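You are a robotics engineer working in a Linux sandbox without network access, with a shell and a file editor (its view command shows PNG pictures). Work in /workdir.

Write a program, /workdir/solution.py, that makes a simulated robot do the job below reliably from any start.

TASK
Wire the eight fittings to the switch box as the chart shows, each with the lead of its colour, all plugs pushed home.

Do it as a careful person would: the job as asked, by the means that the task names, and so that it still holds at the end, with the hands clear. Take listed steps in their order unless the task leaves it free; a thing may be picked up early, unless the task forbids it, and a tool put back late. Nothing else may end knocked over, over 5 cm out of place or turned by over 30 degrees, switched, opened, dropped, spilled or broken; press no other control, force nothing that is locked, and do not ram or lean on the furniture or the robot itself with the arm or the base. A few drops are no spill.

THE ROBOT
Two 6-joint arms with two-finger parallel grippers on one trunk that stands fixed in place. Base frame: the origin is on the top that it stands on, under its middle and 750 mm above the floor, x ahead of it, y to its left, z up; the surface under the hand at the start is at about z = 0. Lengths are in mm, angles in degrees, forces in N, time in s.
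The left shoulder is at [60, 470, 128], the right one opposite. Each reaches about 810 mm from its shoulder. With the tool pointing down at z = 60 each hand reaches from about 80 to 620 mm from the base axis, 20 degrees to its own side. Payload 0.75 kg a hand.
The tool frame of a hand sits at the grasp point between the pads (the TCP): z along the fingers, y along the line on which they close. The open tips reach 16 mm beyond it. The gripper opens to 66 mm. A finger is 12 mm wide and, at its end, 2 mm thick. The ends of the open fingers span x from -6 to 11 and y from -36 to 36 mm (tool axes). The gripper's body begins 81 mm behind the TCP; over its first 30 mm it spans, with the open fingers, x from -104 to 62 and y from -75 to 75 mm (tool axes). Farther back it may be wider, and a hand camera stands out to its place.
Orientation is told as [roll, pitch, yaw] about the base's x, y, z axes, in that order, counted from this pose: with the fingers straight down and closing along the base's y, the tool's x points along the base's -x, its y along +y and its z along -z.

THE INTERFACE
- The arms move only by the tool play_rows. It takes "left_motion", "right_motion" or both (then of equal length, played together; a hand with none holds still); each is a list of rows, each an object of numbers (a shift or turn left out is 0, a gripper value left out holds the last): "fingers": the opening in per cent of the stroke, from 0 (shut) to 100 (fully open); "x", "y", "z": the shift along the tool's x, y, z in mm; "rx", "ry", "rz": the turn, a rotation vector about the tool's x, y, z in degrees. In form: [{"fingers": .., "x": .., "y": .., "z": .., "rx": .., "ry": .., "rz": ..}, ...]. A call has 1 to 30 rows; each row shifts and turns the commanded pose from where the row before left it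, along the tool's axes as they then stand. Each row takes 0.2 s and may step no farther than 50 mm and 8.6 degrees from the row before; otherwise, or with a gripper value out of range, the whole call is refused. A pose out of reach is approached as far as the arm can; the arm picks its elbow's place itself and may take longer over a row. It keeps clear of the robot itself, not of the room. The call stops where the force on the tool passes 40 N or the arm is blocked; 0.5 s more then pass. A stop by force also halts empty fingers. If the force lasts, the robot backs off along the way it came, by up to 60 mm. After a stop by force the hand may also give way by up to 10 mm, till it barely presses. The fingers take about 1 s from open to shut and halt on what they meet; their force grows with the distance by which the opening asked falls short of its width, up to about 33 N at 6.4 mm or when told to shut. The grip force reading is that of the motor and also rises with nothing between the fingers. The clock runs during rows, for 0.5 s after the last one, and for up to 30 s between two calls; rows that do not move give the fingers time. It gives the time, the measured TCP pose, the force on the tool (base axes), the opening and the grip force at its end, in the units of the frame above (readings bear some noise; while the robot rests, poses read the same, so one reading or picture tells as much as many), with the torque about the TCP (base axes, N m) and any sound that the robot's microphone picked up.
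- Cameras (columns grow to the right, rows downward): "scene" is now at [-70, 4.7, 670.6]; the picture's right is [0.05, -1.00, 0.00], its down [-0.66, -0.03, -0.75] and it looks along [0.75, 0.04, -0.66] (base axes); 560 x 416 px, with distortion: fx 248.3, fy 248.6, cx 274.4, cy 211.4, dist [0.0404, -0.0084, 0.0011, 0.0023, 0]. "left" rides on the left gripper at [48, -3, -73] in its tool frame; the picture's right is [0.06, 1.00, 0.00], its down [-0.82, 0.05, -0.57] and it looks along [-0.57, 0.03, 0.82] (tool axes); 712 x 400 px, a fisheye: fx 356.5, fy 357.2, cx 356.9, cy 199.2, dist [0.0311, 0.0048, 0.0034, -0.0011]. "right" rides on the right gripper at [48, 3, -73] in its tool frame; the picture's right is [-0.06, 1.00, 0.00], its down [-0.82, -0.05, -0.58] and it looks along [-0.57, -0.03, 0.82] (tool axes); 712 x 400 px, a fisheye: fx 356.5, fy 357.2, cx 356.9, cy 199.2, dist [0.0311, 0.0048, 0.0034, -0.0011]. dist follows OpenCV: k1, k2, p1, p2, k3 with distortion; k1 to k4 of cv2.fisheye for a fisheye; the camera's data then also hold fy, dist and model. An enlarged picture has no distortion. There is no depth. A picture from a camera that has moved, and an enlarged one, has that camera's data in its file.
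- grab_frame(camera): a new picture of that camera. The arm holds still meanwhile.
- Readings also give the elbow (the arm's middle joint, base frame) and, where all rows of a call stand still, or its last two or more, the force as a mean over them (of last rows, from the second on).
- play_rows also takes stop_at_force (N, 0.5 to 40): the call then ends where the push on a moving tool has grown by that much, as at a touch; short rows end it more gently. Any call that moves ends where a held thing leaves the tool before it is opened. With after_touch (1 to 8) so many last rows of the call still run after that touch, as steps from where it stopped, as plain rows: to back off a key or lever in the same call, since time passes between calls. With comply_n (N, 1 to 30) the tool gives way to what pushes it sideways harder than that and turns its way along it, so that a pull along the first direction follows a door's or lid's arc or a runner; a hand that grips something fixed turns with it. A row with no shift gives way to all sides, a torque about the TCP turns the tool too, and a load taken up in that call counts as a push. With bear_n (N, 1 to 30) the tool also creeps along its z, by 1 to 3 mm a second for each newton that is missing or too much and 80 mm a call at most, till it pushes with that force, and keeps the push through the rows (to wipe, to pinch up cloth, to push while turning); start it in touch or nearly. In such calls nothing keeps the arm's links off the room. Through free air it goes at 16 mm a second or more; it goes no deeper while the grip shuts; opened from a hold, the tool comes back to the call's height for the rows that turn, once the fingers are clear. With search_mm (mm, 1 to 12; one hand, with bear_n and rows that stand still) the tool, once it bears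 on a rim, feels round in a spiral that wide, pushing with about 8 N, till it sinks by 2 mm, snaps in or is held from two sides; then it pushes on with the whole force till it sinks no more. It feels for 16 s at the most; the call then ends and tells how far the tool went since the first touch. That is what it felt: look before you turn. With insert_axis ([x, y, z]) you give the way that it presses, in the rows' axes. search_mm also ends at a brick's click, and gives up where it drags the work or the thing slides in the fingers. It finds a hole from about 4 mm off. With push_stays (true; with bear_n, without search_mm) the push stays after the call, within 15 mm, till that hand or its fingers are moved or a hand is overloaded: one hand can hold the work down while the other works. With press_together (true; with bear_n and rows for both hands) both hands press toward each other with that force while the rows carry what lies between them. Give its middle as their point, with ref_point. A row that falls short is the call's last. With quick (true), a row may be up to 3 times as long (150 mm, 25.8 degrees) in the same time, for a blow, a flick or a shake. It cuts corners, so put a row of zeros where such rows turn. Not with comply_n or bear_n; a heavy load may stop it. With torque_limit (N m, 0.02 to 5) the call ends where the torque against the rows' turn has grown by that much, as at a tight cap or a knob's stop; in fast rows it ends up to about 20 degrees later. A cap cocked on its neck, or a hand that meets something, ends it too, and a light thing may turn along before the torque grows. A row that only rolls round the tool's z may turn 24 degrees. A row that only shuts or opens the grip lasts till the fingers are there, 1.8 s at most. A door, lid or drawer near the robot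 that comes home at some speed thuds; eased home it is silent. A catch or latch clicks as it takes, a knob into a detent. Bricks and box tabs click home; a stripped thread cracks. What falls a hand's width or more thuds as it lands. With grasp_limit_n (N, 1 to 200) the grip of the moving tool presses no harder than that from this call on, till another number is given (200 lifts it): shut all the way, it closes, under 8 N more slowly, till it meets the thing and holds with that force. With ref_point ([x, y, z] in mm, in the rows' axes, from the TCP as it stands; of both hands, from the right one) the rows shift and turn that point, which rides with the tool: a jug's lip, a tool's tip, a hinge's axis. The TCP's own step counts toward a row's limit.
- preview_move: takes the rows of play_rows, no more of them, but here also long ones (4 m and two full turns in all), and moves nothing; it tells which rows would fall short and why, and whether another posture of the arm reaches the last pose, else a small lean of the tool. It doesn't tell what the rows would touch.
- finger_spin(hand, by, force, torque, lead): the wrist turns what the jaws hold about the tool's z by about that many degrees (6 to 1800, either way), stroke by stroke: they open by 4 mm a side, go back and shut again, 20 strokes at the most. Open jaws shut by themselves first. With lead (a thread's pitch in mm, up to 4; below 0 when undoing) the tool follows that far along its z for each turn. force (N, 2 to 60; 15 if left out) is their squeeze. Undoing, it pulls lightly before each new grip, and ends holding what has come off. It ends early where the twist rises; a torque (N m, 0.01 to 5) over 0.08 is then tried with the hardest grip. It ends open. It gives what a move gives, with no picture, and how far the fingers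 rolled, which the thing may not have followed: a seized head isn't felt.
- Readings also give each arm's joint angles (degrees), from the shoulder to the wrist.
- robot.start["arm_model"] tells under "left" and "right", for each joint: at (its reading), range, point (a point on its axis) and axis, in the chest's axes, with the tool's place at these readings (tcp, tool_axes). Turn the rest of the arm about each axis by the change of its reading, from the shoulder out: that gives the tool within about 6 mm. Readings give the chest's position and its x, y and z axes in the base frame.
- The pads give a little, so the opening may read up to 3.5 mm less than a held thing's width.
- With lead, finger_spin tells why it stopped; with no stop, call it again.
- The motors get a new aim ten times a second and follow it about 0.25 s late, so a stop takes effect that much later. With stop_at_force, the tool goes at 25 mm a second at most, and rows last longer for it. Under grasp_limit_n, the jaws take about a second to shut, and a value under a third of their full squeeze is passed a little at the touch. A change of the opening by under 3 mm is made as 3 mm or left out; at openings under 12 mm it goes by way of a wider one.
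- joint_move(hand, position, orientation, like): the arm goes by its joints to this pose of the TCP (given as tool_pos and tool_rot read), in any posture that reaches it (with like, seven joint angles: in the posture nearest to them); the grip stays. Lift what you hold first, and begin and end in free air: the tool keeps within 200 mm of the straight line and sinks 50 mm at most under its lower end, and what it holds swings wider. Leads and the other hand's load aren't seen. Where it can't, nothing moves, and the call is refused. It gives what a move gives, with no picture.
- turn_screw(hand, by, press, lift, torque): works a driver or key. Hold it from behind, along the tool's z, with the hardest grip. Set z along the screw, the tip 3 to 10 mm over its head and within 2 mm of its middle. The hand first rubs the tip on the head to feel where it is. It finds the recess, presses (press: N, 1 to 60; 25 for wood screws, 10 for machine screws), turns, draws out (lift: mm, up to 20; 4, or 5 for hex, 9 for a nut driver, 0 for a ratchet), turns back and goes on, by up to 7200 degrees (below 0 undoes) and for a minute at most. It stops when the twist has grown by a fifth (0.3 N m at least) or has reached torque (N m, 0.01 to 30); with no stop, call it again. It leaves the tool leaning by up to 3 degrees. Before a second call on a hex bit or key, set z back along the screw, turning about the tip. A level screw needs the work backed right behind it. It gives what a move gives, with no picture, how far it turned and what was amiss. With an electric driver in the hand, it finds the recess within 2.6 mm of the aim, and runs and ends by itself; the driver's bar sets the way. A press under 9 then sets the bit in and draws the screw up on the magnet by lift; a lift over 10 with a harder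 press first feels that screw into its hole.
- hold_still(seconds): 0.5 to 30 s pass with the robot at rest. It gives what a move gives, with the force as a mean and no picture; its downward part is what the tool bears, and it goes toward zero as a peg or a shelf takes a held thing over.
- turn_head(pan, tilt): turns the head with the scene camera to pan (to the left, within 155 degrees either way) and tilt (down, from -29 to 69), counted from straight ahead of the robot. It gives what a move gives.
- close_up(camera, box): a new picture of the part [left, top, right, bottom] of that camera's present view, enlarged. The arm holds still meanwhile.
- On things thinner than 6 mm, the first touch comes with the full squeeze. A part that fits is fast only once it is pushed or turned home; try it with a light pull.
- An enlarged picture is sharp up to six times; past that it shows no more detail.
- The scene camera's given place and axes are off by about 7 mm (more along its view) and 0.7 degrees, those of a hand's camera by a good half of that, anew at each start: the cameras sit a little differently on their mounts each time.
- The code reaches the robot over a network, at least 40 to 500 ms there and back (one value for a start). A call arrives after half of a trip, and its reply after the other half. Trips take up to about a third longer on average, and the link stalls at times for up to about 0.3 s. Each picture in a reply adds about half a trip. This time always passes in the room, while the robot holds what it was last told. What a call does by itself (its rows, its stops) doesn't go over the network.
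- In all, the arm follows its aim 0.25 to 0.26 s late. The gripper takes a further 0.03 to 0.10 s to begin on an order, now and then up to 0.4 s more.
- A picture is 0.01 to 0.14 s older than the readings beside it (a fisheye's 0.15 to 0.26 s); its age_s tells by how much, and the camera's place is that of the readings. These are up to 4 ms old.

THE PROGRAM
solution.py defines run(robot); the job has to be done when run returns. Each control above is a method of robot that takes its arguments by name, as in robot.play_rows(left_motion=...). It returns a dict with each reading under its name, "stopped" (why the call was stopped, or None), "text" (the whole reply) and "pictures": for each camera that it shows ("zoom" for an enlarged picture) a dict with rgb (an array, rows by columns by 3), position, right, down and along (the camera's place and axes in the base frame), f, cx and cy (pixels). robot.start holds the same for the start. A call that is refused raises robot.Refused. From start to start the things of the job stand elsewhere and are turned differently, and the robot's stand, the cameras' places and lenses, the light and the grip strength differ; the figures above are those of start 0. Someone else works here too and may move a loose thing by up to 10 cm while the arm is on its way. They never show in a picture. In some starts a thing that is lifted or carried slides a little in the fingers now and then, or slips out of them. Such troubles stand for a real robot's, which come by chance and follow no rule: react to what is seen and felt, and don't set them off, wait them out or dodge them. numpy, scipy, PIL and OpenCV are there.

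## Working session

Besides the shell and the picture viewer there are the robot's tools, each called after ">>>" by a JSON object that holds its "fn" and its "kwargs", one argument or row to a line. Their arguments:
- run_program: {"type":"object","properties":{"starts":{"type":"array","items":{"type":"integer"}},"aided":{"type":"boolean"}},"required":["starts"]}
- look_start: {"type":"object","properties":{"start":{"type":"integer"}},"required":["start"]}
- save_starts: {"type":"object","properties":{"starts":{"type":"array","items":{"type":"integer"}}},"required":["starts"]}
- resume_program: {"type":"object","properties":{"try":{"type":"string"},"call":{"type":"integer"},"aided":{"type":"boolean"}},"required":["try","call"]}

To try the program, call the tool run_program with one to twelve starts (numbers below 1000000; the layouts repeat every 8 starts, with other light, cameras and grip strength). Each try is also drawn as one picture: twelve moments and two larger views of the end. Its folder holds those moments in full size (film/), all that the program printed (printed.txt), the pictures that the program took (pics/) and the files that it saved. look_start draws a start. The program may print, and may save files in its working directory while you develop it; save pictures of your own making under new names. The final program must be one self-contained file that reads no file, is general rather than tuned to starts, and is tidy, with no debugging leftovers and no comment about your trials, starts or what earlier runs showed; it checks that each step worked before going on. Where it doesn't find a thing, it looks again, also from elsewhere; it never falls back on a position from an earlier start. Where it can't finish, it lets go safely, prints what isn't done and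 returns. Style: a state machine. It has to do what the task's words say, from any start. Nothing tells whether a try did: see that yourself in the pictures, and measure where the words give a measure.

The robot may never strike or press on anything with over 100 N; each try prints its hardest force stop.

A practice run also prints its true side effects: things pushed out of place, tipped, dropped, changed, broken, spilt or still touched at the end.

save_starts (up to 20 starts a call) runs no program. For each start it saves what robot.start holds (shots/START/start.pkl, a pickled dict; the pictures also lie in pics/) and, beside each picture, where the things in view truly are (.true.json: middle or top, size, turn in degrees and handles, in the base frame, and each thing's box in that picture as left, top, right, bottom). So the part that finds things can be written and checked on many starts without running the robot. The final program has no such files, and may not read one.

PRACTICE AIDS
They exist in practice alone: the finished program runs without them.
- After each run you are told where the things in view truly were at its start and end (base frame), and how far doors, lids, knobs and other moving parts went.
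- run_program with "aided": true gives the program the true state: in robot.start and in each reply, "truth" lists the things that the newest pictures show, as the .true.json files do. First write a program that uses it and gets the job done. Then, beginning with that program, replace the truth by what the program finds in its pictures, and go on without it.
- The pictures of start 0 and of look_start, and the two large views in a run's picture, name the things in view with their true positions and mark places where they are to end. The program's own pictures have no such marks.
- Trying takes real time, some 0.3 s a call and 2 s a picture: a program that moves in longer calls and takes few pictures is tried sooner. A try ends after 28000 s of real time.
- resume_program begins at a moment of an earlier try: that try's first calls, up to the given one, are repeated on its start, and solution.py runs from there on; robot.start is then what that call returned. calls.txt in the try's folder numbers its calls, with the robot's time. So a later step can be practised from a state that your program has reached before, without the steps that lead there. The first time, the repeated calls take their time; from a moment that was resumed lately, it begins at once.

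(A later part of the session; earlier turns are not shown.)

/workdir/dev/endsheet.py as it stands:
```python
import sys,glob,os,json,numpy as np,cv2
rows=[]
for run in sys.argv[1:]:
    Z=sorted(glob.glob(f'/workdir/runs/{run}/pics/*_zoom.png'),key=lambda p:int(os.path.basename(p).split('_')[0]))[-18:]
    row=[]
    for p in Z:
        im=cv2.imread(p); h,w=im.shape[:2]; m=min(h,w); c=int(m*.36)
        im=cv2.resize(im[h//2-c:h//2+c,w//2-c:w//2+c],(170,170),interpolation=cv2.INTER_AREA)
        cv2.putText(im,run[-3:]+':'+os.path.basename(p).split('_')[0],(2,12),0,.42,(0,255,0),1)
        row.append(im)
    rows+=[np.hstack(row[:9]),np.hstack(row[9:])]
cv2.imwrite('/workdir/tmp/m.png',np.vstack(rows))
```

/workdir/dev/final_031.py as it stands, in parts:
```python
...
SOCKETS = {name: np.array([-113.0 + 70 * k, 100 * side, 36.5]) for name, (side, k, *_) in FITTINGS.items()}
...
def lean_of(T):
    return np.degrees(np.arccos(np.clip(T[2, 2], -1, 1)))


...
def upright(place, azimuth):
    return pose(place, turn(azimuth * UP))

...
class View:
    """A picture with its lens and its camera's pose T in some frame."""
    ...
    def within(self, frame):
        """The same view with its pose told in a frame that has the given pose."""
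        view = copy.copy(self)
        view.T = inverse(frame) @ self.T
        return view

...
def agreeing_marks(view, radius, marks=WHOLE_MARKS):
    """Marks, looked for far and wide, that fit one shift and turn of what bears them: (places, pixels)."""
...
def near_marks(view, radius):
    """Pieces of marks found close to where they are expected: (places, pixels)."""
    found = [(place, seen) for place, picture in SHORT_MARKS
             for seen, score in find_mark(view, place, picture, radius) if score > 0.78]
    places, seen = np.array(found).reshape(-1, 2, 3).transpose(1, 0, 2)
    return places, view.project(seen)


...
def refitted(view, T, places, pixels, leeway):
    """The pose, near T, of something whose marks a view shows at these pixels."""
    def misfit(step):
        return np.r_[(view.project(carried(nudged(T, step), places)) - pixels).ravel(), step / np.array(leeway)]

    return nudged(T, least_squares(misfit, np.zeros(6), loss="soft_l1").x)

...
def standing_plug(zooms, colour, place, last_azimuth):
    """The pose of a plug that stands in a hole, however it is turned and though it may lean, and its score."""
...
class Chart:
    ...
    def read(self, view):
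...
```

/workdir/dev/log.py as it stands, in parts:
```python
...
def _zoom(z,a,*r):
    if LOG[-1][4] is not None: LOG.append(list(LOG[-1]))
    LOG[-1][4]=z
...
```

>>> {"fn": "resume_program", "kwargs": {
  "try": "031_start420",
  "call": 353,
  "aided": true
}}

```text
start 420: the program ran to its end; ended at 565 s after 9 calls; force stops 0; side effects: loom brown lead a is still touched; picture: runs/032_start420/film.png
truly, at the start (base frame, mm): grey lead middle [495.0, -306.0, 21.0]; grey plug middle [512.0, -217.0, 31.0], turned -90.0 degrees; grey plug middle [478.0, -217.0, 31.0], turned -90.0 degrees; orange lead middle [355.0, -306.0, 21.0]; orange plug middle [372.0, -217.0, 31.0], turned -90.0 degrees; orange plug middle [338.0, -217.0, 31.0], turned -90.0 degrees; purple lead middle [565.0, -306.0, 21.0]; purple plug middle [582.0, -217.0, 31.0], turned -90.0 degrees; purple plug middle [548.0, -217.0, 31.0], turned -90.0 degrees; brown lead middle [425.0, -306.0, 21.0]; brown plug middle [442.0, -217.0, 31.0], turned -90.0 degrees; brown plug middle [408.0, -217.0, 31.0], turned -90.0 degrees; white lead middle [425.0, 356.0, 21.0]; white plug middle [443.0, 267.0, 31.0], turned 90.0 degrees; white plug middle [407.0, 267.0, 31.0], turned 90.0 degrees; red lead middle [565.0, 356.0, 21.0]
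truly, at the end (base frame, mm): grey lead middle [495.0, -306.0, 20.0]; grey plug middle [512.0, -217.0, 31.0], turned -90.0 degrees; grey plug middle [477.0, -216.0, 31.0], turned -90.0 degrees; orange lead middle [355.0, -306.0, 21.0]; orange plug middle [372.0, -216.0, 31.0], turned -90.0 degrees; orange plug middle [337.0, -217.0, 31.0], turned -90.0 degrees; purple lead middle [565.0, -306.0, 21.0]; purple plug middle [583.0, -216.0, 31.0], turned -90.0 degrees; purple plug middle [548.0, -216.0, 31.0], turned -90.0 degrees; brown lead middle [524.0, -200.0, 39.0]; brown plug middle [554.0, -80.0, 44.0], turned -118.0 degrees; brown plug middle [412.0, -210.0, 34.0], turned -21.0 degrees; white lead middle [411.0, 171.0, 41.0]; white plug middle [487.0, 57.0, 43.0], turned 116.0 degrees; white plug middle [345.0, 131.0, 43.0], turned 111.0 degrees; red lead middle [484.0, 173.0, 47.0]
start [557.3, -77.9, 55.3] [-0.6, -0.6, 16.3] None ['heard: snap']
    [{'centre': [554.0, -80.0, 44.0], 'tilt': 2, 'foot_top_z': [26.0, 61.0]}, {'centre': [412.0, -210.0, 34.0], 'tilt': 14, 'foot_top_z': [14.0, 54.0]}]
push [557.3, -77.9, 55.3] [-0.2, 0.9, 17.9] None []
    [{'centre': [554.0, -80.0, 44.0], 'tilt': 2, 'foot_top_z': [26.0, 61.0]}, {'centre': [412.0, -210.0, 34.0], 'tilt': 14, 'foot_top_z': [14.0, 54.0]}]
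push [557.3, -77.9, 55.3] [-1.5, -1.1, 18.7] None []
    [{'centre': [554.0, -80.0, 44.0], 'tilt': 2, 'foot_top_z': [26.0, 61.0]}, {'centre': [412.0, -210.0, 34.0], 'tilt': 14, 'foot_top_z': [14.0, 54.0]}]
push [557.3, -77.9, 55.3] [-2.4, -1.1, 19.7] None []
    [{'centre': [554.0, -80.0, 44.0], 'tilt': 2, 'foot_top_z': [26.0, 61.0]}, {'centre': [412.0, -210.0, 34.0], 'tilt': 14, 'foot_top_z': [14.0, 54.0]}]
push [557.2, -78.0, 55.2] [-4.0, -2.7, 21.3] None []
    [{'centre': [554.0, -80.0, 44.0], 'tilt': 2, 'foot_top_z': [26.0, 61.0]}, {'centre': [412.0, -210.0, 34.0], 'tilt': 14, 'foot_top_z': [14.0, 54.0]}]
```

```bash
cd /workdir; cp dev/final_031.py solution.py; python3 dev/endsheet.py 031_start420 031_start421 031_start422 031_start423; cp tmp/m.png tmp/m3.png; python3 dev/endsheet.py 031_start412 031_start413 031_start414 031_start415; cp tmp/m.png tmp/m1.png;  python3 dev/endsheet.py 031_start417 031_start418 031_start419; cp tmp/m.png tmp/m2.png; python3 - <<'E'
import cv2,numpy as np
ims=[cv2.resize(cv2.imread(f'/workdir/runs/031_start420/pics/{i}_zoom.png'),(520,520)) for i in (405,697,700)]
cv2.imwrite('/workdir/tmp/c.png',np.hstack(ims))
E
```

```text
(no output)
```

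View /workdir/tmp/m3.png

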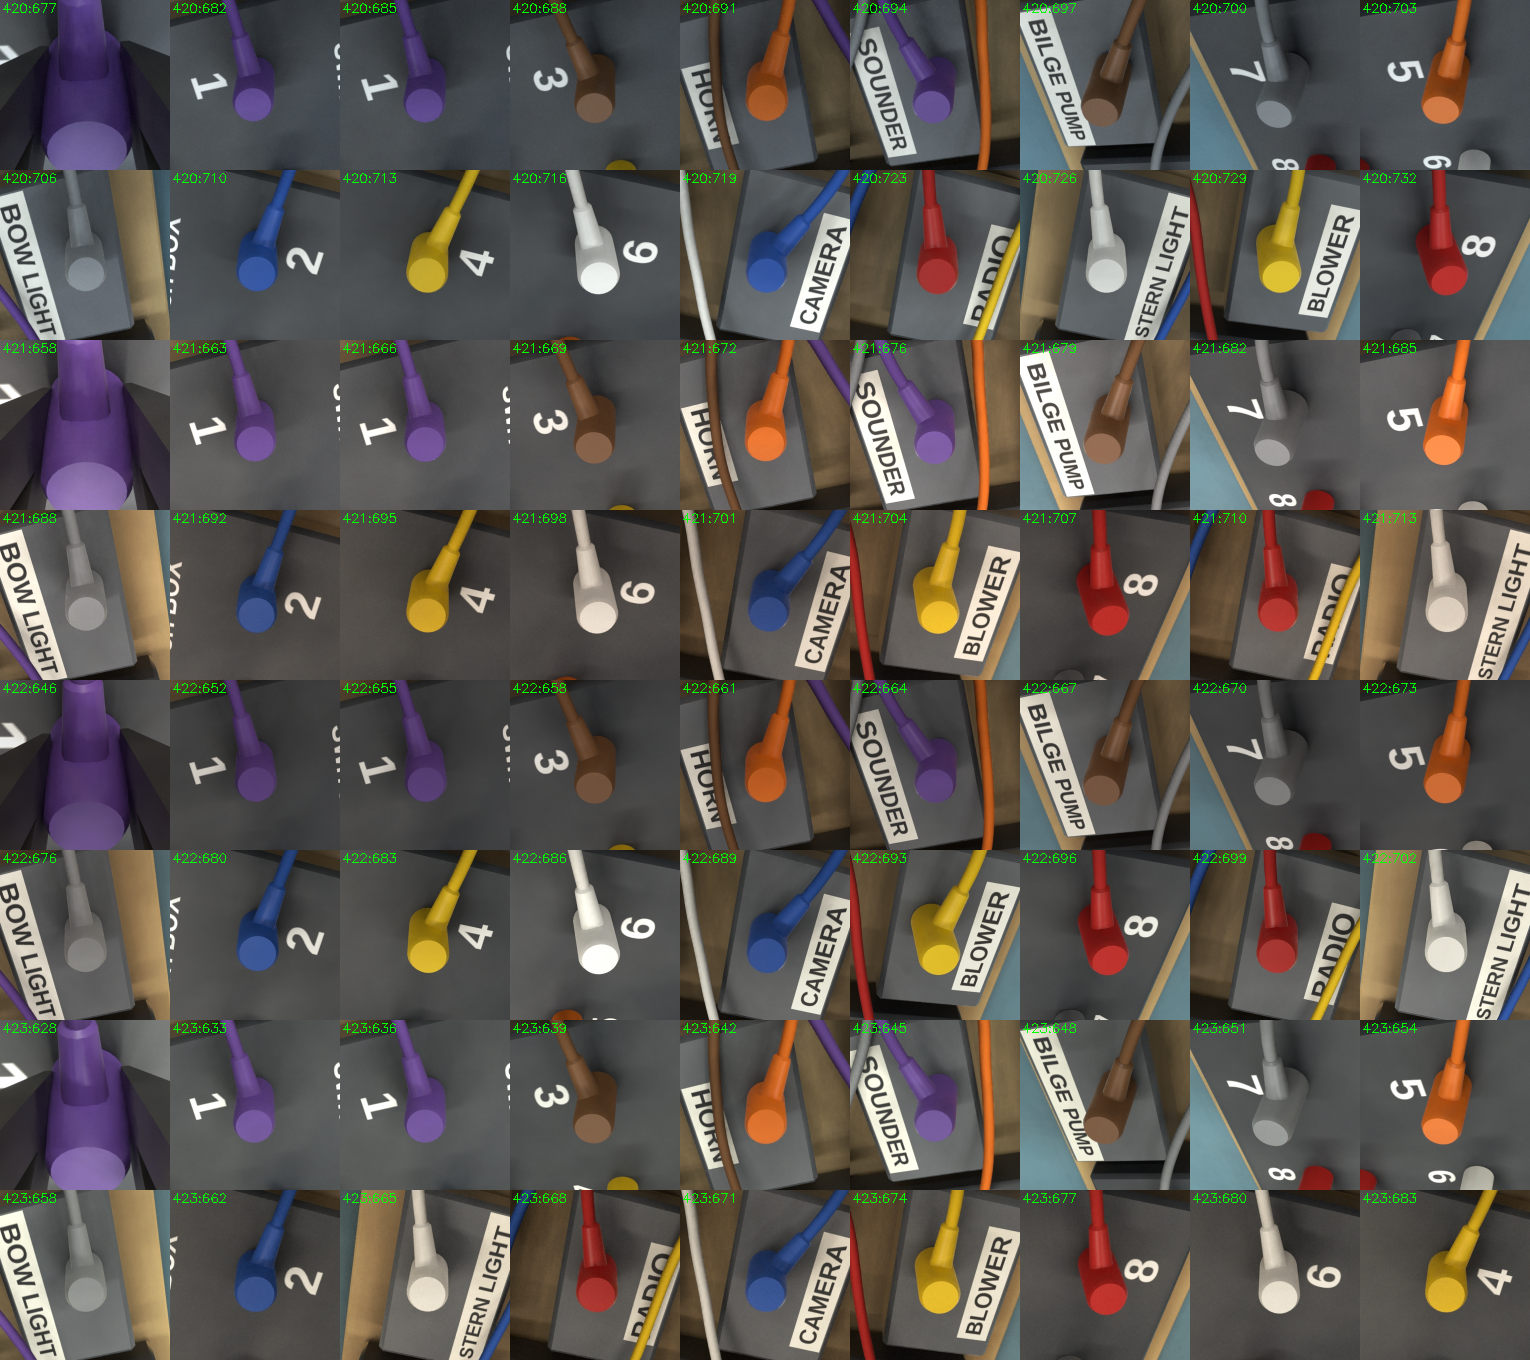

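```bash
cd /workdir; cat > dev/height.py <<'E'
import sys,glob,os,json
exec(open('/workdir/dev/final_031.py').read())
num=lambda p:int(os.path.basename(p).split('_')[0])
def load(p):
    d=json.load(open(p[:-4]+'.json')); d['rgb']=cv2.imread(p)[...,::-1]; return View(d)
def height(run,i,colour,hole,az,board):
    z=load(f'/workdir/runs/{run}/pics/{i}_zoom.png'); v=load(glob.glob(f'/workdir/runs/{run}/pics/{i-1}_*.png')[0])
    places,pixels=agreeing_marks(v.within(board),40)
    for r in (8,4,3):
        board=refitted(v,board,places,pixels,[30,30,30,8,8,8]); places,pixels=near_marks(v.within(board),r)
    w=v.within(board); z.T=w.T; z.white=np.array([230,230,230.])
    T,s=standing_plug([z],colour,SOCKETS[hole],az)
    print(run,i,len(places),'score %.2f'%s,(T[:3,3]-SOCKETS[hole]).round(2),'lean %.1f'%lean_of(T))
B=upright([460,25,0],0)
for run,i in (('031_start420',405),('031_start420',697),('031_start421',679),('030_start401',723),('030_start404',664),('030_start405',660),('030_start409',829)):
    height(run,i,'BROWN','BILGE PUMP',-120,B)
E
python3 dev/height.py; python3 - <<'E'
import cv2,numpy as np
a,b=cv2.imread('/workdir/tmp/m1.png'),cv2.imread('/workdir/tmp/m2.png')
m=np.vstack([a,b]); rows=[np.hstack([m[i:i+170],m[i+170:i+340]]) for i in range(0,len(m),340)]
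m=np.vstack(rows); cv2.imwrite('/workdir/tmp/m.png',cv2.resize(m,None,fx=.6,fy=.6,interpolation=cv2.INTER_AREA))
E
```

```text
031_start420 405 16 score 0.91 [-0.34  0.57  0.58] lean 2.1
031_start420 697 14 score 0.93 [-0.36  0.5   0.54] lean 1.4
031_start421 679 15 score 0.95 [-0.3  0.4 -0.4] lean 0.6
030_start401 723 16 score 0.93 [-0.34  0.34 -0.17] lean 0.6
030_start404 664 16 score 0.95 [-0.33  0.45 -0.56] lean 0.3
030_start405 660 15 score 0.93 [-0.34  0.53 -0.59] lean 0.3
030_start409 829 14 score 0.92 [-0.29  0.53 -0.23] lean 0.4
```

View /workdir/tmp/m.png

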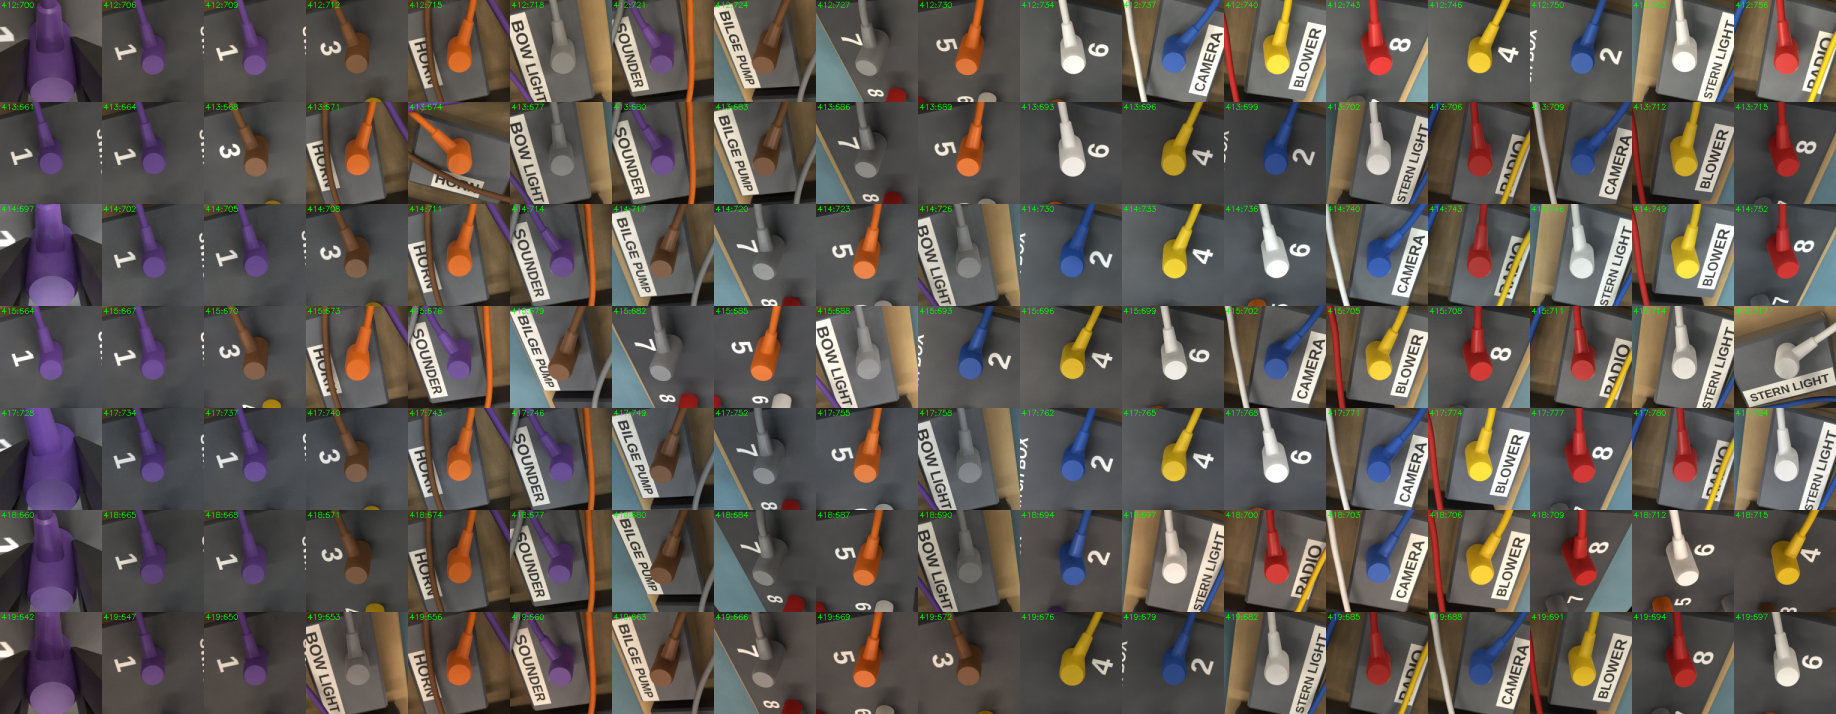

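>>> {"fn": "run_program", "kwargs": {
  "starts": [424],
  "aided": false
}}

```text
start 424: the program ran to its end; ended at 1438 s after 910 calls; force stops 0; side effects: none; picture: runs/033_start424/film.png
truly, at the start (base frame, mm): grey lead middle [551.0, -233.0, 21.0]; grey plug middle [567.0, -143.0, 31.0], turned -89.0 degrees; grey plug middle [532.0, -144.0, 31.0], turned -89.0 degrees; orange lead middle [412.0, -235.0, 21.0]; orange plug middle [427.0, -146.0, 31.0], turned -89.0 degrees; orange plug middle [392.0, -146.0, 31.0], turned -89.0 degrees; purple lead middle [621.0, -232.0, 21.0]; purple plug middle [637.0, -142.0, 31.0], turned -89.0 degrees; purple plug middle [602.0, -143.0, 31.0], turned -89.0 degrees; brown lead middle [481.0, -234.0, 21.0]; brown plug middle [497.0, -144.0, 31.0], turned -89.0 degrees; brown plug middle [462.0, -145.0, 31.0], turned -89.0 degrees; white lead middle [470.0, 428.0, 21.0]; white plug middle [489.0, 339.0, 31.0], turned 91.0 degrees; white plug middle [454.0, 338.0, 31.0], turned 91.0 degrees; red lead middle [610.0, 430.0, 21.0]
truly, at the end (base frame, mm): grey lead middle [496.0, -29.0, 44.0]; grey plug middle [399.0, -11.0, 44.0], turned -92.0 degrees; grey plug middle [600.0, 66.0, 43.0], turned -98.0 degrees; orange lead middle [518.0, -35.0, 44.0]; orange plug middle [466.0, -9.0, 44.0], turned -118.0 degrees; orange plug middle [538.0, 66.0, 44.0], turned -116.0 degrees; purple lead middle [454.0, -38.0, 51.0]; purple plug middle [422.0, 63.0, 44.0], turned -90.0 degrees; purple plug middle [537.0, -8.0, 43.0], turned -106.0 degrees; brown lead middle [510.0, -48.0, 40.0]; brown plug middle [605.0, -6.0, 43.0], turned -131.0 degrees; brown plug middle [482.0, 64.0, 44.0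], turned -84.0 degrees; white lead middle [459.0, 243.0, 40.0]; white plug middle [537.0, 130.0, 43.0], turned 116.0 degrees; white plug middle [394.0, 201.0, 43.0], turned 110.0 degrees; red lead middle [532.0, 246.0, 47.0]
carry: the right hand was stopped on its way
carry: the right hand was stopped on its way
```

```bash
cd /workdir; cmp solution.py runs/033_start424/solution.py && cmp solution.py runs/031_start412/solution.py && echo same; python3 dev/endsheet.py 033_start424; python3 - <<'E'
import glob,os,cv2,numpy as np
num=lambda p:int(os.path.basename(p).split('_')[0])
end=cv2.resize(cv2.imread('/workdir/tmp/m.png'),(1152,256),interpolation=cv2.INTER_AREA)
P=sorted(glob.glob('/workdir/runs/033_start424/pics/*_zoom.png'),key=num)[58:-16]
ims=[cv2.resize(cv2.imread(p),(64,64),interpolation=cv2.INTER_AREA) for p in P]
while len(ims)%18: ims.append(0*ims[1])
cv2.imwrite('/workdir/tmp/m.png',np.vstack([np.hstack(ims[i:i+18]) for i in range(0,len(ims),18)]+[end]))
# the views taken with an open hand, in the other tries: a toppled or dropped plug would show here
for k in (412,413,414,415,417,418,419,420,421,422,423):
    C=[l.split()[-1] for l in open(f'/workdir/runs/031_start{k}/calls.txt')]
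    Z=sorted(glob.glob(f'/workdir/runs/031_start{k}/pics/*_zoom.png'),key=num)[2:]
    import json
    wide=[num(p) for p in Z if json.load(open(p[:-4]+'.json'))['f']<1150]
    print(k,len(Z),'search-size zooms',wide)
E
```

```text
same
412 138 search-size zooms []
413 133 search-size zooms []
414 139 search-size zooms [538]
415 134 search-size zooms []
417 143 search-size zooms []
418 133 search-size zooms []
419 134 search-size zooms [450]
420 138 search-size zooms []
421 134 search-size zooms []
422 133 search-size zooms []
423 132 search-size zooms []
```

View /workdir/tmp/m.png

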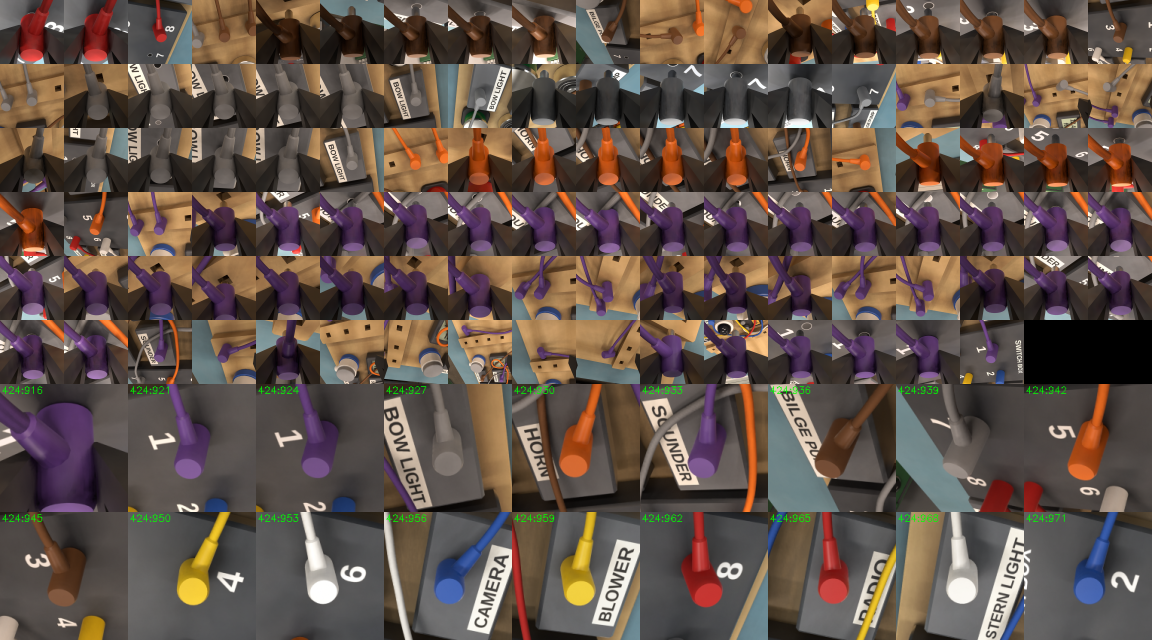

